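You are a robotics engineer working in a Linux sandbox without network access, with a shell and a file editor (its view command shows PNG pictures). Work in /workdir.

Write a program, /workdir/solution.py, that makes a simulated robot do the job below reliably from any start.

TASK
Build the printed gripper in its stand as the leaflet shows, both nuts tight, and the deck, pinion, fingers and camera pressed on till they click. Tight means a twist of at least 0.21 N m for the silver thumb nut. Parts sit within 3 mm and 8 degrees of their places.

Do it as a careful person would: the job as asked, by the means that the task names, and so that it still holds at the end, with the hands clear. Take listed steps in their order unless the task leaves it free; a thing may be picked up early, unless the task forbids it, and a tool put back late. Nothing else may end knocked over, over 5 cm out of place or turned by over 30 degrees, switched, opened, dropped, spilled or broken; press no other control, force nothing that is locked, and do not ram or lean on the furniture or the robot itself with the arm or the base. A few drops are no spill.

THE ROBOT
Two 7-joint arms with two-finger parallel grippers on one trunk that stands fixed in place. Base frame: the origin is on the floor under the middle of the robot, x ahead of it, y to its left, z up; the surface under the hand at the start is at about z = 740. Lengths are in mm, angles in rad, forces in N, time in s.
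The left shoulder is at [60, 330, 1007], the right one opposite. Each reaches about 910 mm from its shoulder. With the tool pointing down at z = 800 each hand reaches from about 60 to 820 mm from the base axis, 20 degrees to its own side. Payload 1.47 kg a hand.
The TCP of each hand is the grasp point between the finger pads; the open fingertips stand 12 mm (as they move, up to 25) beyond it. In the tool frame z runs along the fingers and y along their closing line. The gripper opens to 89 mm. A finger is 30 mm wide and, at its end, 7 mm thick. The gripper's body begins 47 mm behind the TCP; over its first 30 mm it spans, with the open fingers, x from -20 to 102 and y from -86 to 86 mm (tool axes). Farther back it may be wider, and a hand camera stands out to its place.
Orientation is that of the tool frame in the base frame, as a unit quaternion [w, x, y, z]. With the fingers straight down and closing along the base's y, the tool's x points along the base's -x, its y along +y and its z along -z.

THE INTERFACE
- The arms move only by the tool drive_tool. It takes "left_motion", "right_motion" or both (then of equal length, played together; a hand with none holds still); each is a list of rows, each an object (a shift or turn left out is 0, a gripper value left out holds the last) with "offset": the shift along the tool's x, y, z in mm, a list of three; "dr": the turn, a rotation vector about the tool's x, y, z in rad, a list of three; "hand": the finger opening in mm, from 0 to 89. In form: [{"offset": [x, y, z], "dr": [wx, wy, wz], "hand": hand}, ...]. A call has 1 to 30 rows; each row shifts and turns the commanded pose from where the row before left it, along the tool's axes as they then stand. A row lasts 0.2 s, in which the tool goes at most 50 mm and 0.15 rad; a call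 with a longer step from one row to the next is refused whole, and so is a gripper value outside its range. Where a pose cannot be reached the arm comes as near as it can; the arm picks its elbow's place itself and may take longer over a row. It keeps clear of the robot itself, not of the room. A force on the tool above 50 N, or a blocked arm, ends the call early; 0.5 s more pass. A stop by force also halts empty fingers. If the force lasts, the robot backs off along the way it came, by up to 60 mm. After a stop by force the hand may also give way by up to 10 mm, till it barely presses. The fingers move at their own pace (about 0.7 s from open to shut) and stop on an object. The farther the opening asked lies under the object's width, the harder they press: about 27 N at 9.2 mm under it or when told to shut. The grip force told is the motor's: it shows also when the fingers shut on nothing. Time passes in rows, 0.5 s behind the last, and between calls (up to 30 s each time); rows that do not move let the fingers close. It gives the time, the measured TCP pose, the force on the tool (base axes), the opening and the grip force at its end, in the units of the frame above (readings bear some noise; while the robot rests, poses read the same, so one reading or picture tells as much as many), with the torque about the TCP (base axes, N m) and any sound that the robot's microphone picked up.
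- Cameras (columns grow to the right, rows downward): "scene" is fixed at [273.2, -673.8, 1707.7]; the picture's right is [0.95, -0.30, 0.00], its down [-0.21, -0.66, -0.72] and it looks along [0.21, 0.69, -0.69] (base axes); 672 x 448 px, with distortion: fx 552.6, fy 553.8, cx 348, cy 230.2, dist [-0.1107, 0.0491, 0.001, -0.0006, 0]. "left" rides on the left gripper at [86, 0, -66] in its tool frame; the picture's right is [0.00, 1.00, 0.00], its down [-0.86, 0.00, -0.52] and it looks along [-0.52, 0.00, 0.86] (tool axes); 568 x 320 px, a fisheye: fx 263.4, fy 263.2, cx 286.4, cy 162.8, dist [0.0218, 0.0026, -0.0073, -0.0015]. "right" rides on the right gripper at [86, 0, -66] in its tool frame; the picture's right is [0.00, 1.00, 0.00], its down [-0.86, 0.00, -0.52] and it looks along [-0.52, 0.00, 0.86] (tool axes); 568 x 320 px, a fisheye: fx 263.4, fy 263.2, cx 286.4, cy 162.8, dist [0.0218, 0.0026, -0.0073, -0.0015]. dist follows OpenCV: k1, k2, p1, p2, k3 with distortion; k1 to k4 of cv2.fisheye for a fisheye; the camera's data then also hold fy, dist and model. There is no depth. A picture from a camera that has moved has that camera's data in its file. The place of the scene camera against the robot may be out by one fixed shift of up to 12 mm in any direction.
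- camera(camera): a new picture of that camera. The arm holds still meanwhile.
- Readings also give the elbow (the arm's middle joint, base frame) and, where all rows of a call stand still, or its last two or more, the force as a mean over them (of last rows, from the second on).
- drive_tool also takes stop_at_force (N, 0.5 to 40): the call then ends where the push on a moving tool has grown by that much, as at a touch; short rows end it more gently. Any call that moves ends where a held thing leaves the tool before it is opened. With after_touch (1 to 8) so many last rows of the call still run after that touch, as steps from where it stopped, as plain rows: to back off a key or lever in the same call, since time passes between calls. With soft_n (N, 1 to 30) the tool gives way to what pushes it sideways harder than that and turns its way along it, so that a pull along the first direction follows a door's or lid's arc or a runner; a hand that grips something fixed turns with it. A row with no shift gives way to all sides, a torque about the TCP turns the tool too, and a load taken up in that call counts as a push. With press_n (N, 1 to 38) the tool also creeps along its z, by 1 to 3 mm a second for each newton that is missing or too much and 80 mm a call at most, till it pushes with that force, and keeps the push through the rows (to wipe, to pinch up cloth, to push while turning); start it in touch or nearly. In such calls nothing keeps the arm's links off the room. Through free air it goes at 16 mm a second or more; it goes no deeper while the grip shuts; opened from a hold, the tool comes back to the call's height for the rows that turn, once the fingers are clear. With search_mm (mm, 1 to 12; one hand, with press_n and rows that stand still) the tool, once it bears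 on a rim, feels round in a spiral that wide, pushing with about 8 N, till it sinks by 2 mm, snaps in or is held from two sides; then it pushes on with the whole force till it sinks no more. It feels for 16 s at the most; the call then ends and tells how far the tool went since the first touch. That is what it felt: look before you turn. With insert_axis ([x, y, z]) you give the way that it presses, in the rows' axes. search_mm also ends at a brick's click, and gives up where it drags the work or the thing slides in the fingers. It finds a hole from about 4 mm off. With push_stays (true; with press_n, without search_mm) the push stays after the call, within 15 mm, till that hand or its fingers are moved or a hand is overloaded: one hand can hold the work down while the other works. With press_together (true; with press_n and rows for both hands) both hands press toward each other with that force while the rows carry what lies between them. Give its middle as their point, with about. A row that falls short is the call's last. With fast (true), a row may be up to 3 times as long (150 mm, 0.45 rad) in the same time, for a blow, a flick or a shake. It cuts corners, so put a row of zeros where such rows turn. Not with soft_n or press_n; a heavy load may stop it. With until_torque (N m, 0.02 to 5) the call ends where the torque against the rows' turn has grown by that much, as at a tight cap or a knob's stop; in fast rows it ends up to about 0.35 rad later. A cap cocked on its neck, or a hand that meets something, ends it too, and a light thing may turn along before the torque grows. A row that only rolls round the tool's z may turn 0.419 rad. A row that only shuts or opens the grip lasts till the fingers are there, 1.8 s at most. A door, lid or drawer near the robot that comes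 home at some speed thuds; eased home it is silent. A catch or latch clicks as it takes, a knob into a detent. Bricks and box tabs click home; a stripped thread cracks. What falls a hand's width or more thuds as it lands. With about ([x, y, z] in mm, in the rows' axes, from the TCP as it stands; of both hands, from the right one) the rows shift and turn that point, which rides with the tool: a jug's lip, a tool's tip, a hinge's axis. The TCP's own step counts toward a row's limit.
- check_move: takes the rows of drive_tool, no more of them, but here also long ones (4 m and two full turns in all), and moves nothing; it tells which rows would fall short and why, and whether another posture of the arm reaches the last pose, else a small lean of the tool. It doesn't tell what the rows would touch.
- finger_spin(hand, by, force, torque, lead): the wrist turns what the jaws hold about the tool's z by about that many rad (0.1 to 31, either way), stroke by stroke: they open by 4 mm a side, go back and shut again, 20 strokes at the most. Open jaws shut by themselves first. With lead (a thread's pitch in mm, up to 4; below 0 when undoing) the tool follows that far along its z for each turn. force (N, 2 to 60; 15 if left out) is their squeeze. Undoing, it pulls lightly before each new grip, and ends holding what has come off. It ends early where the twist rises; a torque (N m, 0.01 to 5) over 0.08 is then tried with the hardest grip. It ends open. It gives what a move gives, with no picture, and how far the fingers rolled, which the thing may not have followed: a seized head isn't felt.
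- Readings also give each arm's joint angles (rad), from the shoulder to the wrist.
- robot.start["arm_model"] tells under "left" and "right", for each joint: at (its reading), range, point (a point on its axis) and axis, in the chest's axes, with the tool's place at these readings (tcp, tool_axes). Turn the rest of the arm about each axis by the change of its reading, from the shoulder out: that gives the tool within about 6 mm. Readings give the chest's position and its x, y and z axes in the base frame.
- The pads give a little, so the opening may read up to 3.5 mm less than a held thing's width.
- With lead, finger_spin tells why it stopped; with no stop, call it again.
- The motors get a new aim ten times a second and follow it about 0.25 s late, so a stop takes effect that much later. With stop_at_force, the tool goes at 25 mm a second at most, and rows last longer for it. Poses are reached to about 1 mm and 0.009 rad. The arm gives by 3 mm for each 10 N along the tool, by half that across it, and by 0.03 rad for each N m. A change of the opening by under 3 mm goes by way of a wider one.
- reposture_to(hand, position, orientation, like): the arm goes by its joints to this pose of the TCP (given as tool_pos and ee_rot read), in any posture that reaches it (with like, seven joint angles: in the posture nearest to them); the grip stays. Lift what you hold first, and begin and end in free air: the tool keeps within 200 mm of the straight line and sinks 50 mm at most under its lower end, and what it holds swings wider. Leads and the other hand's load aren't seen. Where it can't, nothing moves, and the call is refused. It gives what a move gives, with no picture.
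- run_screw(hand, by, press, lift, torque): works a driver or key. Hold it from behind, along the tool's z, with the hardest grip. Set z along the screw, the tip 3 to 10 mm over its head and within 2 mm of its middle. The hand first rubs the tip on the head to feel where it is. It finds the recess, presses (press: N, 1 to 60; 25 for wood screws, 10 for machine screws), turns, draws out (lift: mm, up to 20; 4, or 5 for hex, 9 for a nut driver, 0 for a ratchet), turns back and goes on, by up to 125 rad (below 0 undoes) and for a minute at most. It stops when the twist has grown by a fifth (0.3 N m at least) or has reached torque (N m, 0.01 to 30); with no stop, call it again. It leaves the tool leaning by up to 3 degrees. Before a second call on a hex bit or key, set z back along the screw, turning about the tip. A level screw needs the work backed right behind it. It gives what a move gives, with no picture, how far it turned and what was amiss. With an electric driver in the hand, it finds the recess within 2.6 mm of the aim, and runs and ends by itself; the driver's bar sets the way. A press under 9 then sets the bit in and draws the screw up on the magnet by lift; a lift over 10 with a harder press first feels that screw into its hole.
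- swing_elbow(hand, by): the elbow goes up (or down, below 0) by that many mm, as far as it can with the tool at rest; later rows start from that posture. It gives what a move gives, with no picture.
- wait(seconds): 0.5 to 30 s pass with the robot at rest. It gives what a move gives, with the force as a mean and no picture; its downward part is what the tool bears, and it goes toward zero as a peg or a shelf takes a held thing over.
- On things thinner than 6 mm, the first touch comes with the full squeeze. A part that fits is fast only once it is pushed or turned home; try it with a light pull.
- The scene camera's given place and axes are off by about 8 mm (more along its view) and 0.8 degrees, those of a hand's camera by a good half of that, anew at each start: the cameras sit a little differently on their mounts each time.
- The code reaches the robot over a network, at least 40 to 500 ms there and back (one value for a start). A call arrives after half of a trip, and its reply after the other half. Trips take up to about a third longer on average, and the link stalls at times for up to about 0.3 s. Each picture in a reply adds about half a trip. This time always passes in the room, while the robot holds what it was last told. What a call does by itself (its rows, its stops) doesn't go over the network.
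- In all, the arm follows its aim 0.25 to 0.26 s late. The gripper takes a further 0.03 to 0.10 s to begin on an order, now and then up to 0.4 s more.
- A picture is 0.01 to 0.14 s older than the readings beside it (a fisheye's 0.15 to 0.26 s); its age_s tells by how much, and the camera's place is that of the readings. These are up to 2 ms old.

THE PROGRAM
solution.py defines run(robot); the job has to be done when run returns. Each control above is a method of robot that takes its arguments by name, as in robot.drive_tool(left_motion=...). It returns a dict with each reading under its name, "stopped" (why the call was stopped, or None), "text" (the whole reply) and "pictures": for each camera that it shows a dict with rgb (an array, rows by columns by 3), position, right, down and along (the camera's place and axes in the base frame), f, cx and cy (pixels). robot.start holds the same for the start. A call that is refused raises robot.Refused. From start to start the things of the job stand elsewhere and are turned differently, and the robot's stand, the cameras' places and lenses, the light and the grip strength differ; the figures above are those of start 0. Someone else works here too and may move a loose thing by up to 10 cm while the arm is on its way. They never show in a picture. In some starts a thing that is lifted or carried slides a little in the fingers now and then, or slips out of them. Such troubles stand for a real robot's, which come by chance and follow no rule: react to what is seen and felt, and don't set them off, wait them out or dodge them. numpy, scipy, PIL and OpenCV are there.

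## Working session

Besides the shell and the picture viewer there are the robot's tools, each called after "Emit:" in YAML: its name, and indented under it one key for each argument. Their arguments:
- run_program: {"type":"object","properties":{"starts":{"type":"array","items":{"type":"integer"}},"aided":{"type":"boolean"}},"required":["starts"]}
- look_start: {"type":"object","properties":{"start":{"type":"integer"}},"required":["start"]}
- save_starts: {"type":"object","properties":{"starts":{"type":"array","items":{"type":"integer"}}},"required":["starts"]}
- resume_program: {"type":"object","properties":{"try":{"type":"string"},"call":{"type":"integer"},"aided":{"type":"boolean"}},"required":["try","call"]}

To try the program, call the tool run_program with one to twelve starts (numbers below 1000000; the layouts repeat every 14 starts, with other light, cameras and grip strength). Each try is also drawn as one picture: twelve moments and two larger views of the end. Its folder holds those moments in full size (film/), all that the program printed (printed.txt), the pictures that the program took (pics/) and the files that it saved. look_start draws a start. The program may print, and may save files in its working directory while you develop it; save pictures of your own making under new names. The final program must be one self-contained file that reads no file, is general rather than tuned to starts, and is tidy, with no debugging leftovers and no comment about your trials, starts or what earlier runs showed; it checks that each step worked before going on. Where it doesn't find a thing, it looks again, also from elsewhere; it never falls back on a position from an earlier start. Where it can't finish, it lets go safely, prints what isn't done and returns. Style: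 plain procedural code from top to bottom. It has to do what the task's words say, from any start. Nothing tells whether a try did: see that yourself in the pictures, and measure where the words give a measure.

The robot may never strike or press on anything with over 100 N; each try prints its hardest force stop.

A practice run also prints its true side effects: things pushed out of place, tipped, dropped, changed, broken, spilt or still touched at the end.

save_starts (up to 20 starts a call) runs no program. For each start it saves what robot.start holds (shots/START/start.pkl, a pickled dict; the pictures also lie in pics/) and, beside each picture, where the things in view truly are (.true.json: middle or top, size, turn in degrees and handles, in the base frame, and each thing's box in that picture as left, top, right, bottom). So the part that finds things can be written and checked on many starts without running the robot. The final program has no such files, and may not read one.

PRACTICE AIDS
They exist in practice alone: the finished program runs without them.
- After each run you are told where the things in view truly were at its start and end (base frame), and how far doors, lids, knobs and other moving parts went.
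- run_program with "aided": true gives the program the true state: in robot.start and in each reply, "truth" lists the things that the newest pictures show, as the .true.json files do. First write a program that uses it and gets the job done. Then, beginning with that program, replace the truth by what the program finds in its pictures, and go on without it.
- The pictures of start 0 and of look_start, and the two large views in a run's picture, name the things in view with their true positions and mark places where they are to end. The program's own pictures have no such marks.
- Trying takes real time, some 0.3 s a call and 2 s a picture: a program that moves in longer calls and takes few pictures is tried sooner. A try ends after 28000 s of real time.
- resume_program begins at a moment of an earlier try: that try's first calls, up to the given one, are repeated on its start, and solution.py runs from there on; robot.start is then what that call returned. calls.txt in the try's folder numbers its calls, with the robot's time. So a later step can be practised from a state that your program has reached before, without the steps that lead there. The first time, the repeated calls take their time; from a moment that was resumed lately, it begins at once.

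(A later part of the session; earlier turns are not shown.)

```bash
cd /workdir; cat src/30_vision.py src/35_find.py
```

```text
# ---------------------------------------------------------------- pictures

MOUNT = shift(86.4, 0, -66) @ turn(y=-31.08) @ turn(z=90)  # a hand camera's nominal pose in its tool's frame


def as_view(hand, picture):
    """A hand camera's picture, with the camera's nominal pose and the tool's pose."""
    u, _, vt = np.linalg.svd(np.array([picture[k] for k in ("right", "down", "along")], float).T)
    nominal = shift(*picture["position"])
    nominal[:3, :3] = u @ vt
    return dict(hand=hand, nominal=nominal, tool=nominal @ inv(MOUNT), opening=opening_of(hand), rgb=picture["rgb"],
                tone=np.sqrt(picture["rgb"].astype(np.float32) * 255), focal=np.array([picture["f"], picture["fy"]]),
                centre=np.array([picture["cx"], picture["cy"]]), dist=np.array(picture["dist"], float))


def camera_pose(view):
    return view["nominal"] @ W["camera_error"][view["hand"]]


def pixels(view, points):
    """Where points in the camera's frame show in its fisheye picture."""
    r = np.hypot(points[..., 0], points[..., 1]) + 1e-9
    angle = np.minimum(np.arctan2(r, points[..., 2]), 1.5)
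    scale = angle * np.polyval(np.r_[view["dist"][::-1], 1], angle * angle) / r
    return points[..., :2] * scale[..., None] * view["focal"] + view["centre"]


def in_picture(view, uv, border=4):
    h, w = view["rgb"].shape[:2]
    return ((np.abs(uv[..., 0] - w / 2) < w / 2 - border) & (np.abs(uv[..., 1] - h / 2) < h / 2 - border)
            & (np.linalg.norm((uv - view["centre"]) / view["focal"], axis=-1) < 1.0))


def sample(image, uv):
    """The image's values at the given pixels, which may be in an array of any shape."""
    flat = uv.reshape(-1, 2).astype(np.float32)
    padded = np.resize(flat, (len(flat) // 1000 + 1, 1000, 2))
    values = cv2.remap(image, padded, None, cv2.INTER_LINEAR, borderMode=cv2.BORDER_REPLICATE)
    return values.reshape((-1,) + image.shape[2:])[:len(flat)].reshape(uv.shape[:-1] + image.shape[2:])


def hidden(hulls, points, eye, margin=-0.05):
    """Which points have one of the convex hulls between them and the eye."""
    rays = eye - points
    covered = np.zeros(len(points), bool)
    for normals, offsets in hulls:
        rate = rays @ normals.T
        t = (offsets + margin - points @ normals.T) / np.where(np.abs(rate) < 1e-9, 1e-9, rate)
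        covered |= np.maximum(np.where(rate < 0, t, -1).max(1), 1e-3) < np.where(rate >= 0, t, 1).min(1)
    return covered


def behind(view, T, points, others=()):
    """Which points of a thing at T are out of the picture, or behind the fingers or other things."""
    eye, world = camera_pose(view)[:3, 3], apply(T, points)
    covered = ~in_picture(view, pixels(view, apply(inv(camera_pose(view)), world)))
    if "fingers" not in view:
        view["fingers"] = [faces(s) for s in hand_solids(view["opening"])[5:]]
    back = inv(view["tool"])
    covered |= hidden(view["fingers"], apply(back, world), apply(back, eye), 0.8)
    for kind, U in others:
        back, other = inv(U), SHAPES[kind]
        local, local_eye = apply(back, world), apply(back, eye)
        ray = local.mean(0) - local_eye
        miss = np.linalg.norm(np.cross(other["middle"] - local_eye, ray)) / np.linalg.norm(ray)
        if miss < (np.linalg.norm(other["size"]) + np.linalg.norm(np.ptp(local, axis=0))) / 2:
            covered |= hidden(other["hulls"], local, local_eye, -0.3)
    return covered


def visible_edges(kind, T, view, others=(), every=1):
    """Points on the part's edges that the view shows, and the edges' directions, in the part's frame."""
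    s = SHAPES[kind]
    eye = apply(inv(T), camera_pose(view)[:3, 3])
    facing1, facing2 = (np.sum((eye - s["points"]) * s[n], axis=1) > 0 for n in ("n1", "n2"))
    k = np.flatnonzero(np.where(s["smooth"], facing1 != facing2, facing1 | facing2))[::every]
    k = k[~hidden(s["hulls"], s["points"][k], eye)]
    k = k[~behind(view, T, s["points"][k], others)] if len(k) else k
    return s["points"][k], s["along"][k]


def edge_pixels(view, to_camera, points, along):
    """The pixels of edge points and the edges' normals in the picture."""
    uv = pixels(view, apply(to_camera, points))
    tangent = pixels(view, apply(to_camera, points + 0.1 * along)) - uv
    return uv, tangent[:, ::-1] * [1, -1] / (np.linalg.norm(tangent, axis=1, keepdims=True) + 1e-9)


def nearest_edges(view, uv, normals, spread):
    """How far along each normal the likeliest edge of the picture lies, and its contrast."""
    s = np.arange(-2 * spread - 1, 2 * spread + 1.01, 0.5)
    across = uv[:, None] + s[:, None] * normals[:, None]
    side = normals[:, None, ::-1] * [1, -1]
    profile = sum(sample(view["tone"], across + k * side) for k in (-1, 0, 1)) / 3
    slope = np.linalg.norm(profile[:, 2:] - profile[:, :-2], axis=2)
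    peak = (slope[:, 1:-1] >= slope[:, 2:]) & (slope[:, 1:-1] > slope[:, :-2])
    merit = np.sqrt(slope[:, 1:-1]) * peak * np.exp(-0.5 * (s[2:-2] / spread) ** 2)
    i, k = np.arange(len(uv)), merit.argmax(1) + 1
    a, b, c = slope[i, k - 1], slope[i, k], slope[i, k + 1]
    return s[k + 1] + 0.25 * (a - c) / np.minimum(a - 2 * b + c, -1e-6), b * (merit.max(1) > 0)


def fit_edges(sights, frames, sigma, spreads):
    """Finds the parameters, each near 0 within its sigma, that put model edges on the pictures' edges.

    sights lists (view, points, along); frames(parameters) gives each one's pose in its camera.
    Returns the parameters and the share of the points that have an edge under them.
    """
    x, sigma = np.zeros(len(sigma)), np.asarray(sigma, float)
    free = np.flatnonzero(sigma)
    support = [np.zeros(1)]
    for spread in spreads:
        H, g, support = np.diag(sigma[free] ** -2.0), -x[free] / sigma[free] ** 2, [np.zeros(1)]
        now, varied = frames(x), [frames(x + 0.01 * np.eye(len(x))[j]) for j in free]
        for i, (view, points, along) in enumerate(sights):
            if len(points) == 0:
                continue
            uv, normals = edge_pixels(view, now[i], points, along)
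            miss, contrast = nearest_edges(view, uv, normals, spread)
            weight = np.clip((contrast - 2) / 15, 0, 1) / (1 + (2 * miss / spread) ** 2) ** 2
            J = np.array([np.sum((pixels(view, apply(f[i], points)) - uv) * normals, axis=1) / 0.01 for f in varied])
            H, g = H + (J * weight) @ J.T, g + J @ (weight * miss)
            support.append(np.clip((contrast - 2) / 6, 0, 1) * np.exp(-0.5 * (miss / 0.7) ** 2))
        x[free] += np.linalg.solve(H, g)
    return x, np.concatenate(support).mean()


def refine(kind, T, views, sigma, others=(), spreads=(3, 2, 1.5, 1, 1), axes=None):
    """Fits a part's pose near T. sigma holds its freedom along and about the axes (the base's, if none)."""
    pivot = shift(*apply(T, SHAPES[kind]["middle"]))
    if axes is not None:
        pivot[:3, :3] = axes[:3, :3]
    rest = inv(pivot) @ T
    sights = [(v,) + visible_edges(kind, T, v, others) for v in views]
    cameras = [inv(camera_pose(v)) @ pivot for v in views]
    x, support = fit_edges(sights, lambda x: [c @ nudge(x) @ rest for c in cameras], sigma, spreads)
    return pivot @ nudge(x) @ rest, support


# ---------------------------------------------------------------- finding things

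# Tints are log(red / green) and log(blue / green), less those of the table's wood.
TINTS = dict(rack=(0.44, -0.58), pinion=(0.0, -0.9), camera=(0.11, 0.7), finger=(0.83, 0.07), mast=(-1.0, 0.25),
             board=(-0.8, -0.19), deck=(-1.0, 0.66))
GREY = np.array([-0.17, 0.25])
# The range of log brightness of the grey things, less that of the wood.
GREYS = dict(tip=(-9, -0.65), case=(-1.5, 0.0), motor=(-9, 9), nut=(-0.6, 9), cover=(0.05, 9), stand=(-9, 9),
             block=(-9, -0.4))
COUNTS = dict(case=1, motor=1, deck=1, pinion=1, rack=2, cover=1, nut=2, finger=2, tip=2, board=1, mast=1, camera=1,
              block=1)
# The turn about its upright axis after which a part looks the same (0 for a round one).
PERIODS = dict(motor=90, pinion=30, cover=180, nut=0, tip=180, mast=90, camera=0, block=180, stand=180)
FLAT, FREE = (5, 5, 0, 0, 0, 10), (5, 5, 5, 10, 10, 10)  # a part's freedom on the table, and anywhere
REST_HEIGHT, SOCKET_HEIGHT = 14.3, 4.0  # of the cover on its rest and of the mast in its block


def ramp(x, x0, x1):
    return np.clip((x - x0) / (x1 - x0), 0, 1)


def tints(view):
    """The picture's tints and brightness, relative to the wood's."""
    if "tints" not in view:
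        log = np.log(cv2.GaussianBlur(view["rgb"].astype(np.float32), (0, 0), 0.6) + 6)
        tint, light = log[..., [0, 2]] - log[..., 1:2], log.mean(2)
        if view["hand"] not in W["wood"]:
            grid = np.mgrid[330:800:8, -150:420:8, W["table"]:W["table"] + 1].reshape(3, -1).T
            grid = grid[~behind(view, np.eye(4), grid)]
            W["wood"][view["hand"]] = np.median(sample(tint, pixels(view, apply(inv(camera_pose(view)), grid))), 0)
        tint = tint - W["wood"][view["hand"]]
        wood = np.linalg.norm(tint, axis=2) < 0.07
        view["tints"] = tint, light - np.median(light[wood] if wood.sum() > 500 else light)
    return view["tints"]


def likeness(view, kind):
    """How much each pixel has the colour of that kind of thing, from 0 to 1."""
    if ("like", kind) not in view:
        tint, light = tints(view)
        if kind == "wood":
            like = ramp(tint @ GREY / (GREY @ GREY), 0.5, 0.3) * ramp(np.linalg.norm(tint, axis=2), 0.35, 0.2)
            like *= ramp(light, -1.3, -0.9)
        else:
            colour = np.array(TINTS.get(kind, GREY))
            share = tint @ colour / (colour @ colour)
            aside = np.abs(tint @ [colour[1], -colour[0]]) / (colour @ colour)
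            if kind in TINTS:
                like = ramp(share, 0.3, 0.55) * ramp(aside / np.maximum(share, 0.3), 0.4, 0.2)
            else:
                like = np.maximum(ramp(share, 0.3, 0.55), ramp(light, -0.9, -1.3)) * ramp(share, 2.2, 1.7)
                like *= ramp(aside, 0.9, 0.55) * ramp(light, GREYS[kind][0] - 0.2, GREYS[kind][0])
                like *= ramp(light, GREYS[kind][1] + 0.2, GREYS[kind][1])
        view["like", kind] = (like * 255).astype(np.uint8)
    return view["like", kind] / np.float32(255)


def silhouette(kind, T, view):
    mask = np.zeros(view["rgb"].shape[:2], np.uint8)
    to_camera = inv(camera_pose(view)) @ T
    for solid in SHAPES[kind]["solids"]:
        corners = solid.reshape(-1, 3)
        uv = pixels(view, apply(to_camera, np.vstack([corners, (corners + np.roll(corners, 1, 0)) / 2])))
        cv2.fillConvexPoly(mask, cv2.convexHull(np.round(uv * 8).astype(np.int32)), 1, shift=3)
    return mask


def shown(kind, T, view, others=()):
    """The share of a part that is in the picture and not behind something else."""
    points = SHAPES[kind]["skin"]
    return 1 - behind(view, T, points[::1 + len(points) // 60], others).mean()


def colour_match(kind, T, view, others=()):
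    """Whether the part's colour fills its outline at T and ends there."""
    like, points = likeness(view, kind), SHAPES[kind]["skin"]
    points = points[~behind(view, T, points, others)]
    if len(points) < 3:
        return 0.0
    inside = sample(like, pixels(view, apply(inv(camera_pose(view)) @ T, points))).mean()
    mask = silhouette(kind, T, view)
    ring = cv2.dilate(mask, np.ones((9, 9))) > cv2.dilate(mask, np.ones((3, 3)))
    return inside * (1 - 0.8 * like[ring].mean()) if ring.any() else 0.0


def laid(kind, tilt):
    """The pose of a part that rests at that tilt, with its middle over the origin."""
    T = tilt @ shift(*-SHAPES[kind]["middle"])
    return raised(T, -apply(T, SHAPES[kind]["corners"])[:, 2].min())


def resting_poses(kind):
    """The ways a part is laid out on the table, each with the period of its turn."""
    T = laid(kind, turn(x=90 * (kind == "board")))
    return [(raised(T, z), PERIODS.get(kind, 360)) for z in (0, REST_HEIGHT)[:1 + (kind == "cover")]]


def tilted_poses(kind, directions):
    """The same with each of these directions of the part pointing down, but for those that look alike."""
    period, poses = PERIODS.get(kind, 360), []
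    for x, y, z in directions:
        around = wrap(np.degrees(np.arctan2(y, x)), period) if period > 30 and abs(z) < 0.999 else 0
        T = laid(kind, turn(y=np.degrees(np.arccos(np.clip(-z, -1, 1)))) @ turn(z=-around))
        if all(U[2, :3] @ (T @ turn(z=a))[2, :3] < 0.99 for U, _ in poses for a in range(0, 360, period or 360)):
            poses.append((T, period if abs(z) > 0.999 else 360))
    return poses


@functools.cache
def toppled_poses(kind):
    """The other ways in which a part can rest on the table."""
    if kind in ("block", "board", "cover"):
        return []
    s, stable = SHAPES[kind], []
    hull = spatial.ConvexHull(s["corners"])
    for plane in hull.equations:
        face = s["corners"][s["corners"] @ plane[:3] + plane[3] > -0.3]
        flat = np.linalg.svd(face - face.mean(0))[2][:2].T
        outline = cv2.convexHull((face @ flat).astype(np.float32))
        margin = cv2.pointPolygonTest(outline, (s["skin"].mean(0) @ flat).tolist(), True)
        if plane[2] > -0.99 and margin > -3.5 and (np.ptp(face[:, 2]) > 6 or cv2.contourArea(outline) > 100):
            stable.append((-margin, *plane[:3]))
    return tilted_poses(kind, [face[1:] for face in sorted(stable)])[:7]


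def edge_maps(view, kind, corner, size, zoom):
    """A shrunk window of the picture: its edges in 8 directions, and its likeness to the kind's colour."""
    M = np.array([[zoom, 0, -zoom * corner[0]], [0, zoom, -zoom * corner[1]]])
    tone, like = (cv2.warpAffine(cv2.GaussianBlur(image, (0, 0), 0.45 / zoom), M, (size, size),
                                 borderMode=cv2.BORDER_REPLICATE) for image in (view["tone"], likeness(view, kind)))
    gx, gy = (cv2.Sobel(tone, cv2.CV_32F, *d) / 8 for d in ((1, 0), (0, 1)))
    full = np.linalg.norm([gx, gy], axis=(0, 3)) + 1e-6
    maps = []
    for a in np.arange(8) * np.pi / 8:
        part = np.linalg.norm(gx * np.cos(a) + gy * np.sin(a), axis=2) / full
        maps.append(cv2.GaussianBlur(ramp(full, 1.5, 10) * part ** 4, (0, 0), 0.8))
    return np.array(maps), like


def search(kind, place, radius, views, rests, others=(), turns=None, freedom=FLAT):
    """The best fit of a part lying near the place in one of the resting poses: (score, pose)."""
    s = SHAPES[kind]
    extent = np.linalg.norm(s["size"]) / 2
    base = shift(place[0], place[1], W["table"])
    middle = apply(base @ rests[0][0], s["middle"])
    windows, step = [], 0.0
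    for view in views:
        to_camera = inv(camera_pose(view))
        uv = pixels(view, apply(to_camera, middle + np.vstack([np.zeros(3), np.eye(3)])))
        scale = np.linalg.norm(uv[1:] - uv[0], axis=1).max()
        zoom = min(1.0, 26 / (extent * scale))
        size = int(2.6 * zoom * scale * (extent + radius)) + 12
        corner = uv[0] - size / 2 / zoom
        windows.append((view, to_camera, corner, zoom, size, (uv[1:3] - uv[0]) * zoom,
                        *edge_maps(view, kind, corner, size, zoom)))
        step += 1.4 / (zoom * scale) / len(views)
    n = int(np.ceil(radius / step))
    moves = np.mgrid[-n:n + 1, -n:n + 1].reshape(2, -1).T * step
    skin, found = s["skin"][::1 + len(s["skin"]) // 40], []
    for index, (rest, period) in enumerate(rests):
        for angle in (np.arange(0, max(period, 1), 7.5) if turns is None else turns):
            T, score = base @ turn(z=angle) @ rest, np.zeros(len(moves))
            for view, to_camera, corner, zoom, size, jacobian, maps, like in windows:
                points, along = visible_edges(kind, T, view, others, 2)
                if len(points) < 8:
                    continue
                uv, normals = edge_pixels(view, to_camera @ T, points, along)
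                bins = np.round(np.arctan2(normals[:, 1], normals[:, 0]) * 8 / np.pi).astype(int) % 8
                uv = np.vstack([uv, pixels(view, apply(to_camera @ T, skin))])
                at = np.clip((uv - corner) * zoom + (moves @ jacobian)[:, None] + 0.5, 0, size - 1).astype(int)
                u, v, k = at[..., 0], at[..., 1], len(bins)
                score += maps[bins, v[:, :k], u[:, :k]].mean(1) * (0.3 + like[v[:, k:], u[:, k:]].mean(1))
            found.append((score.max(), index, angle, shift(*moves[score.argmax()]) @ T))
    tried, best = [], (0.0, base @ rests[0][0])
    coarse = 2 / min(w[3] for w in windows)
    for _, index, angle, T in sorted(found, key=lambda f: -f[0]):
        if len(tried) < 3 + len(rests) // 2 and all(
                i != index or abs(wrap(a - angle, max(rests[index][1], 1))) > 20 for i, a in tried):
            tried.append((index, angle))
            T, _ = refine(kind, T, views, freedom, others, (coarse, max(coarse / 2, 1.5)))
            best = max(best, judge(kind, T, views, others, freedom), key=lambda b: b[0])
    if kind in ("case", "deck"):  # these look nearly the same the other way round
        best = max((judge(kind, best[1] @ turn(z=a), views, others, freedom) for a in (0, 180)), key=lambda b: b[0])
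    return best


def judge(kind, T, views, others=(), freedom=FLAT):
    """Refines a part's pose and scores it by edges and colour: (score, pose)."""
    T, support = refine(kind, T, views, freedom, others, (2, 1.5, 1, 1))
    return support * np.sqrt(np.mean([colour_match(kind, T, v, others) for v in views])), T


def explained(kind, T, view, others=()):
    """The share of the picture's edges within a part's outline that are edges of its shape at T."""
    strength = np.linalg.norm([cv2.Sobel(view["tone"], cv2.CV_32F, *d) / 8 for d in ((1, 0), (0, 1))], axis=(0, 3))
    strength = ramp(strength, 3, 12) * cv2.dilate(silhouette(kind, T, view), np.ones((3, 3)))
    points, along = visible_edges(kind, T, view, others)
    uv = pixels(view, apply(inv(camera_pose(view)) @ T, np.vstack([points + d * along for d in (-0.6, 0, 0.6)])))
    drawn = np.zeros(strength.shape, np.uint8)
    drawn[tuple(np.round(uv[in_picture(view, uv, 2)]).astype(int).T[::-1])] = 1
    return strength[cv2.dilate(drawn, np.ones((3, 3))) > 0].sum() / (strength.sum() + 1)


def table_grid(z=0.0):
    return np.mgrid[240:1000:4, -400:680:4, 0:1][..., 0].transpose(1, 2, 0) + [0, 0, W["table"] + z]


def colour_map(kind, views, z):
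    """The likeness to a kind's colour over the table at the height z, and how many of the views show each cell."""
    grid, total, seen = table_grid(z), 0.0, 0.0
    for view in views:
        if "grid" not in view:
            cells = table_grid(10)[::2, ::2]
            clear = ~behind(view, np.eye(4), cells.reshape(-1, 3)).reshape(cells.shape[:2])
            view["grid"] = ndimage.binary_erosion(clear, border_value=1).repeat(2, 0).repeat(2, 1)
        local = apply(inv(camera_pose(view)), grid)
        weight = view["grid"] * (400 / np.linalg.norm(local, axis=2)) ** 2
        total, seen = total + weight * sample(likeness(view, kind), pixels(view, local)), seen + weight
    return total / np.maximum(seen, 1e-6), seen


def best_views(kind, T, views, count=2, others=()):
    """The views that show a part at T nearest and most fully."""
    merit = [shown(kind, T, v, others) ** 3 / np.linalg.norm(camera_pose(v)[:3, 3] - T[:3, 3]) for v in views]
    return [views[i] for i in np.argsort(merit)[::-1][:count] if merit[i] > 0.4 * max(merit)]


def candidates(kind, views, allowed, count, others=(), toppled=False):
    """Fits of a kind of part at the likeliest blobs of its colour in the allowed cells: [(score, pose)]."""
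    rests = toppled_poses(kind)[::-1] if toppled else resting_poses(kind)
    if not rests:
        return []
    size = np.abs(rests[-1][0][:3, :3]) @ SHAPES[kind]["size"]
    like, _ = colour_map(kind, views, apply(rests[-1][0], SHAPES[kind]["middle"])[2] * (1.3 if kind == "nut" else 0.8))
    width = np.sqrt(size[0] * size[1]) / 4
    blobs = ndimage.gaussian_filter(like, 0.35 * width) - 0.8 * ndimage.gaussian_filter(like, 0.9 * width)
    peaks = np.argwhere((blobs == ndimage.maximum_filter(blobs, int(width) | 1)) & (blobs > 0.03) & allowed)
    found = []
    for i, j in sorted(peaks, key=lambda p: -blobs[tuple(p)])[:count]:
        place = table_grid()[i, j]
        near = best_views(kind, shift(*place) @ rests[-1][0], views)
        if near:
            found.append(search(kind, place, 6 + 0.2 * size[:2].max(), near, rests, others))
    return found
```

```bash
cd /workdir; cat src/40_travel.py src/45_survey.py
```

```text
# ---------------------------------------------------------------- keeping clear of things

FLOOR_CORNER, FLOOR_CELLS = np.array([100.0, -550.0]), (950, 1250)
BALL = np.vstack([level(circle(1, n=12), 0), level(circle(0.7, n=6), -0.7), [[0, 0, -1]]])
PARKED = dict(left=shift(330, 290, 1000) @ turn(z=180) @ DOWN, right=shift(260, -370, 930) @ turn(z=180) @ DOWN)


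@functools.cache
def grown_room(margin):
    return cv2.dilate(W["room"], np.ones((2 * margin + 1,) * 2))


def terrain(margin, without=None, more=()):
    """The heights of all things and of the room in cells of 1 mm, grown sideways by the margin."""
    things = [(kind, T, margin) for kind, T in known(without)] + list(more)
    solids = [(apply(T, s.reshape(-1, 3)), m) for kind, T, m in things for s in SHAPES[kind]["solids"]]
    ground = np.zeros(FLOOR_CELLS, np.float32)
    for corners, grow in sorted(solids, key=lambda s: s[0][:, 2].max()):
        outline = (corners[:, None, :2] + circle(grow - 0.3, n=8) - FLOOR_CORNER).reshape(-1, 2)[:, ::-1]
        cv2.fillConvexPoly(ground, cv2.convexHull(np.round(outline * 8).astype(np.int32)), corners[:, 2].max(), shift=3)
    return np.maximum(ground, grown_room(margin), out=ground)


def skyline(without=None, more=()):
    """What a hand travels over: the terrain, but no lower than a loose part that someone may have moved."""
    return np.maximum(terrain(10, without, more), W["table"] + 52)


def headroom(points, ground):
    i, j = np.clip(points[:, :2] - FLOOR_CORNER + 0.5, 0, np.subtract(FLOOR_CELLS, 1)).astype(int).T
    return np.min(points[:, 2] - ground[i, j])


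@functools.cache
def hand_skin(opening):
    """Points over the hand's surface, in the tool frame."""
    points = []
    for solid in hand_solids(opening):
        low, high = solid.min((0, 1)), solid.max((0, 1))
        counts = 2 + ((high - low) / (5 if high[2] > -20 else 9)).astype(int)
        grid = np.stack(np.meshgrid(*map(np.linspace, low, high, counts)), -1).reshape(-1, 3)
        points.append(grid[np.any((grid == low) | (grid == high), axis=1)])
    return np.vstack(points)


def arm_skin(hand, q):
    p = forward(hand, q)[1]
    return np.vstack([c + r * BALL for c, r in ((p[3], 100), ((p[3] + p[5]) / 2, 85), (p[5], 80), (p[6], 55))])


def loaded_skin(hand):
    """Points over the hand and over what it holds."""
    load = held_by(hand)
    points = hand_skin(round(opening_of(hand)))
    return points if load is None else np.vstack([points, apply(load["in_hand"], SHAPES[load["kind"]]["skin"])])


def reachable(hand, T, ground):
    q = posture(hand, T)
    return q is not None and headroom(arm_skin(hand, q), ground) > 0


def way_is_clear(hand, postures, ground):
    points = loaded_skin(hand)[::3]
    return all(headroom(np.vstack([apply(forward(hand, q)[0], points), arm_skin(hand, q)]), ground) > 8
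               for a, b in zip(postures, postures[1:])
               for q in np.linspace(a, b, int(np.abs(b - a).max() / 0.04) + 3)[1:-1])


def lifted(hand, T, height, inward):
    """T at that height over the table or more, and drawn toward the table's middle till the arm reaches it."""
    middle = np.array([430.0, 0.3 * shoulder(hand)[1], max(T[2, 3], W["table"] + height)])
    for share in np.linspace(inward, 1, 11):
        U = shift(*(middle - T[:3, 3]) * [share, share, 1]) @ T
        if posture(hand, U) is not None:
            return U
    return T


def swing(hand, T, q, splits=3):
    """Takes the arm to T and the joint angles q, in halves if the robot won't go there at once."""
    try:
        stopped = reposture(hand, T, q)
    except Refusal:
        if not splits:
            raise
        half = (joints_of(hand) + q) / 2
        swing(hand, forward(hand, half)[0], half, splits - 1)
        return swing(hand, T, q, splits - 1)
    if stopped:
        raise Trouble(f"the {hand} arm was stopped on its way: {stopped}")


def travel(hand, T):
    """Takes the hand to T by its joints, over and around what stands in the way."""
    other = HANDS[hand == "left"]
    if W["at_work"] == other:
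        W["at_work"] = None
        travel(other, PARKED[other])
    start, ground = tool_pose(hand), skyline()
    routes = [[T]]
    for inward, height in itertools.product((0, 0.3, 1), (130, 160, 200, 260)):
        a, b = lifted(hand, start, height, inward), lifted(hand, T, height, inward)
        routes += [[b, T], [a, T], [a, b, T]]
    for route in routes:
        postures = [posture(hand, U) for U in route]
        if all(q is not None for q in postures) and way_is_clear(hand, [joints_of(hand)] + postures, ground):
            break
    else:
        raise Refusal(f"the {hand} hand has no clear way")
    W["at_work"] = W["at_work"] if T is PARKED[hand] else hand
    for U, q in zip(route, postures):
        swing(hand, U, q)


def look(hand):
    """A picture from the hand's camera, once the arm has come to rest."""
    command("wait", seconds=0.5)
    view = as_view(hand, W["robot"].camera(camera=hand)["pictures"][hand])
    W["bias"][hand] = view["tool"][:3, 3] - W["read"][hand + "_tool_pos"]
    return view


def look_at(hand, aim, distance, stances):
    """A picture of a point from the first (yaw, pitch) of the tool that is within reach, or None."""
    ground = skyline()
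    for yaw, pitch in stances:
        T = turn(z=yaw) @ turn(y=pitch) @ DOWN
        T = shift(*aim - apply(T @ MOUNT, [0, 0, distance])) @ T
        if headroom(apply(T, loaded_skin(hand)), ground) > 15 and reachable(hand, T, ground):
            with contextlib.suppress(Refusal):
                travel(hand, T)
                return look(hand)
    return None


def nearer_hands(point):
    return sorted(HANDS, key=lambda hand: np.linalg.norm(point - shoulder(hand)) - 60 * (hand == "left"))


def views_around(point, distance, yaws):
    """Close pictures of a point from several sides."""
    for hand in nearer_hands(point):
        set_grip(hand, 89)
        views = [look_at(hand, point, distance, [(yaw, -10), (yaw, 5), (yaw, 25)]) for yaw in yaws]
        if any(views):
            return list(filter(None, views))
    raise Trouble("no camera gets a close look")


# ---------------------------------------------------------------- the table

def stand_in(view, stand):
    """Where the corners of the stand show in a picture, and how sure that is."""
    fits = []
    for z in (-5, 0, 5):
        T = search("stand", stand[:2, 3], 14, [view], [(shift(z=z), 360)], turns=[heading(stand)])[1]
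        fits.append(refine("stand", T, [view], (3, 3, 3, 0.2, 0.2, 1), spreads=(2, 2, 1.5, 1, 1, 1)))
    T, support = max(fits, key=lambda f: f[1])
    return pixels(view, apply(inv(camera_pose(view)) @ T, SHAPES["stand"]["corners"])), support


def calibrate(stand, views):
    """Finds how the cameras truly sit on the hands from pictures of the stand. Returns the stand's pose."""
    def frames(x):
        errors = {hand: W["camera_error"][hand] @ nudge(x[6 * i + 6:]) for i, hand in enumerate(HANDS)}
        return [inv(v["nominal"] @ errors[v["hand"]]) @ stand @ nudge(x) for v in views]

    def misses(x):
        off = [(pixels(v, apply(T, SHAPES["stand"]["corners"])) - uv) * sure ** 3
               for v, T, (uv, sure) in zip(views, frames(x), seen)]
        return np.r_[np.ravel(off) / 3, x / sigma]

    seen = [stand_in(view, stand) for view in views]
    sigma = np.array([8, 8, 0.5, 0.02, 0.02, 2] + [4, 4, 4, 0.4, 0.4, 0.4] * 2)
    x = optimize.least_squares(misses, np.zeros(18), loss="soft_l1", f_scale=0.3).x
    for spreads in ((1.5, 1.5, 1), (1, 1, 1), None):
        stand = stand @ nudge(x)
        for i, hand in enumerate(HANDS):
            W["camera_error"][hand] = W["camera_error"][hand] @ nudge(x[6 * i + 6:])
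        if spreads:
            sights = [(v,) + visible_edges("stand", stand, v) for v in views]
            x, support = fit_edges(sights, frames, sigma / 4, spreads)
    return stand, support


def footprints(things, margin):
    """The cells of the table's grid that these things cover."""
    covered = np.zeros(table_grid().shape[:2], np.uint8)
    for kind, T in things:
        for solid in SHAPES[kind]["solids"]:
            outline = (apply(T, solid.reshape(-1, 3)) - table_grid()[0, 0])[:, 1::-1] * 2
            cv2.fillConvexPoly(covered, cv2.convexHull(outline.astype(np.int32)), 1, shift=3)
    return ndimage.distance_transform_edt(covered == 0) * 4 <= margin


def known(without=None):
    return [(t["kind"], t["pose"]) for t in W["things"] if t is not without and not t["hand"]]


def add_thing(kind, pose, fixed=False):
    W["things"].append(dict(kind=kind, pose=pose, fixed=fixed, hand=None, perched=False))
    return W["things"][-1]


def find_bounds(views):
    """Where the table's wood ends: at the wall to the left and at the leaflet behind the stand."""
    wood, _ = colour_map("wood", views, 0)
    x, y = table_grid()[:, 0, 0], table_grid()[0, :, 1]
    along_wall = np.percentile(wood[(x > 450) & (x < 850)], 50, axis=0)
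    along_leaflet = np.percentile(wood[:, np.abs(y - W["stand"][1, 3]) < 150], 85, axis=1)
    W["wall"] = y[(y > W["stand"][1, 3] + 200) & ((along_wall < 0.5) | (y == y[-1]))][0] - 2
    W["leaflet"] = x[(x > W["stand"][0, 3] + 150) & ((along_leaflet < 0.5) | (x == x[-1]))][0] - 2


def map_room(views):
    """The heights of the table, the wall, the leaflet and whatever else is not a known thing."""
    wood, _ = colour_map("wood", views, 0)
    clutter = ndimage.binary_opening((wood < 0.7) & ~footprints(known(), 16), np.ones((9, 9)))
    x, y = table_grid()[..., 0], table_grid()[..., 1]
    clutter &= (y < W["wall"]) & (x > 280)
    runs, _ = ndimage.label(wood[np.searchsorted(x[:, 0], W["leaflet"] + 8)] < 0.5)
    span = ndimage.binary_dilation(runs == runs[np.searchsorted(y[0], W["stand"][1, 3])], iterations=5)
    beyond = x - W["leaflet"] - np.where(span, 0, 90)
    heights = np.maximum(80 * (clutter & ~(span & (beyond > -30))), (beyond > -3) * (10 + 2.7 * beyond))
    heights = np.where(y < W["wall"], heights, 2000)
    i, j = [np.clip((np.arange(n) + a - b + 2) // 4, 0, m - 1).astype(int)
            for n, a, b, m in zip(FLOOR_CELLS, FLOOR_CORNER, table_grid()[0, 0], wood.shape)]
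    W["room"] = (W["table"] + heights[np.ix_(i, j)]).astype(np.float32)
    grown_room.cache_clear()


def missing(kind):
    return COUNTS[kind] - sum(t["kind"] == kind for t in W["things"])


def in_socket(kind, T):
    """The pose T, raised if it is that of the mast standing in its block."""
    held = kind == "mast" and lean(T) < 10 and any(k == "block" and apart(T, U) < 45 for k, U in known())
    return raised(T, W["table"] + SOCKET_HEIGHT - T[2, 3]) if held else T


def rests_at(kind, place):
    """A part's resting poses at that place, where the mast may stand in its block."""
    base = shift(*place[:2], W["table"])
    return [(inv(base) @ in_socket(kind, base @ T), period) for T, period in resting_poses(kind)]


def find_things(views):
    """Finds the loose things anew: the surest first, and toppled ones last."""
    W["things"] = [t for t in W["things"] if t["fixed"] or t["hand"]]
    x, y = table_grid()[..., 0], table_grid()[..., 1]
    on_table = (y < W["wall"] - 5) & (x > 260) & (x < W["leaflet"] + np.where(np.abs(y - W["stand"][1, 3]) > 220, 25, -10))
    for least, extra, toppled in ((0.45, 1, False), (0.4, 5, False), (0.35, 3, True), (0.25, 3, False), (0.2, 3, True)):
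        allowed, others = on_table & ~footprints([k for k in known() if k[0] not in ("block", "rest")], 5), known()
        pool = [(score, kind, T) for kind in COUNTS if missing(kind) > 0
                for score, T in candidates(kind, views, allowed, missing(kind) + extra, others, toppled)]
        for score, kind, T in sorted(pool, key=lambda p: -p[0]):
            middle = apply(T, SHAPES[kind]["middle"])
            taken = any(within(SHAPES[k]["hulls"], apply(inv(U), [[*middle[:2], U[2, 3] + 3], middle]), 4).any()
                        for k, U in known() if {k, kind} not in ({"mast", "block"}, {"cover", "rest"}))
            if score > least and missing(kind) > 0 and not taken:
                add_thing(kind, T)["score"] = score
    for thing in W["things"]:
        if not thing["fixed"] and not thing["hand"]:
            thing["pose"] = in_socket(thing["kind"], thing["pose"])


def survey_views(offset=0):
    """Pictures of the whole table from above."""
    lines = [("right", -130, (420, 590, 760)), ("left", 90, (420, 590, 760)), ("left", 300, (760, 590, 420))]
    views = [look_at(hand, np.array([x - offset, y - offset, W["table"]]), 290, [(180, 22), (180, 32)])
             for hand, y, xs in lines for x in xs]
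    return [view for view in views if view is not None]


def study(thing):
    """Finds out from all sides how a part lies that may have toppled. Forgets it if it isn't there."""
    kind, others = thing["kind"], known(thing)
    middle = apply(thing["pose"], SHAPES[kind]["middle"])
    views = views_around(middle, 175, (270, 180, 90))
    fits = [search(kind, middle, 14, views, [rest], others) for rest in rests_at(kind, middle) + toppled_poses(kind)]
    score, T = max(fits, key=lambda f: f[0] * np.mean([explained(kind, f[1], v, others) for v in views]))
    thing.update(pose=T, score=score)
    if score < 0.3:
        forget(thing)


def colour_peaks(kind, views):
    """The places on and around the gripper that show the kind's colour from most sides."""
    grid = apply(W["stand"], np.mgrid[-132:133:4, -112:113:4, 6:140:4].transpose(1, 2, 3, 0))
    total = 0.0
    for view in views:
        like = likeness(view, kind)
        for other, T in known():
            mask = silhouette(other, T, view)
            if mask.any() and like[mask > 0].mean() > 0.3:
                like[cv2.dilate(mask, np.ones((5, 5))) > 0] = 0
        uv = pixels(view, apply(inv(camera_pose(view)), grid))
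        total = total + sample(like, uv) * in_picture(view, uv) / len(views)
    total = ndimage.gaussian_filter(total ** 2, np.sort(SHAPES[kind]["size"])[1] / 16)
    peaks = np.argwhere((total == ndimage.maximum_filter(total, 7)) & (total > 0.02))
    return [grid[tuple(p)] for p in sorted(peaks, key=lambda p: -total[tuple(p)])[:3]]


def find_fallen(kind, goal):
    """Looks for a lost part on and around the gripper, at any tilt."""
    views, others = views_around(W["stand"][:3, 3] + [0, 0, 60], 215, range(30, 360, 60)), known()
    fits = [judge(kind, raised(goal, z), best_views(kind, goal, views, 3, others) or views, others, FREE)
            for z in range(0, 45, 4)]
    directions = sorted((d for d in itertools.product((-1, 0, 1), repeat=3) if any(d)), key=np.linalg.norm)
    tilts = tilted_poses(kind, [d / np.linalg.norm(d) for d in directions])
    for place in colour_peaks(kind, views):
        rests = [(raised(T, place[2] - W["table"] - apply(T, SHAPES[kind]["middle"])[2]), period) for T, period in tilts]
        near = best_views(kind, shift(*place[:2], W["table"]) @ rests[0][0], views, 3, others) or views
        fits.append(search(kind, place, 10, near, rests, others, freedom=FREE))
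    fits = [(score * ramp(np.sort([shown(kind, T, v, others) for v in views])[-3:].mean(), 0.1, 0.5), T) for score, T in fits]
    for score, T in sorted(fits, key=lambda f: -f[0]):
        middle = apply(T, SHAPES[kind]["middle"])
        if score > 0.3 and all(np.linalg.norm(apply(U, SHAPES[k]["middle"]) - middle) > 10 for k, U in others if k == kind):
            add_thing(kind, T).update(score=score, perched=True)
            return
```

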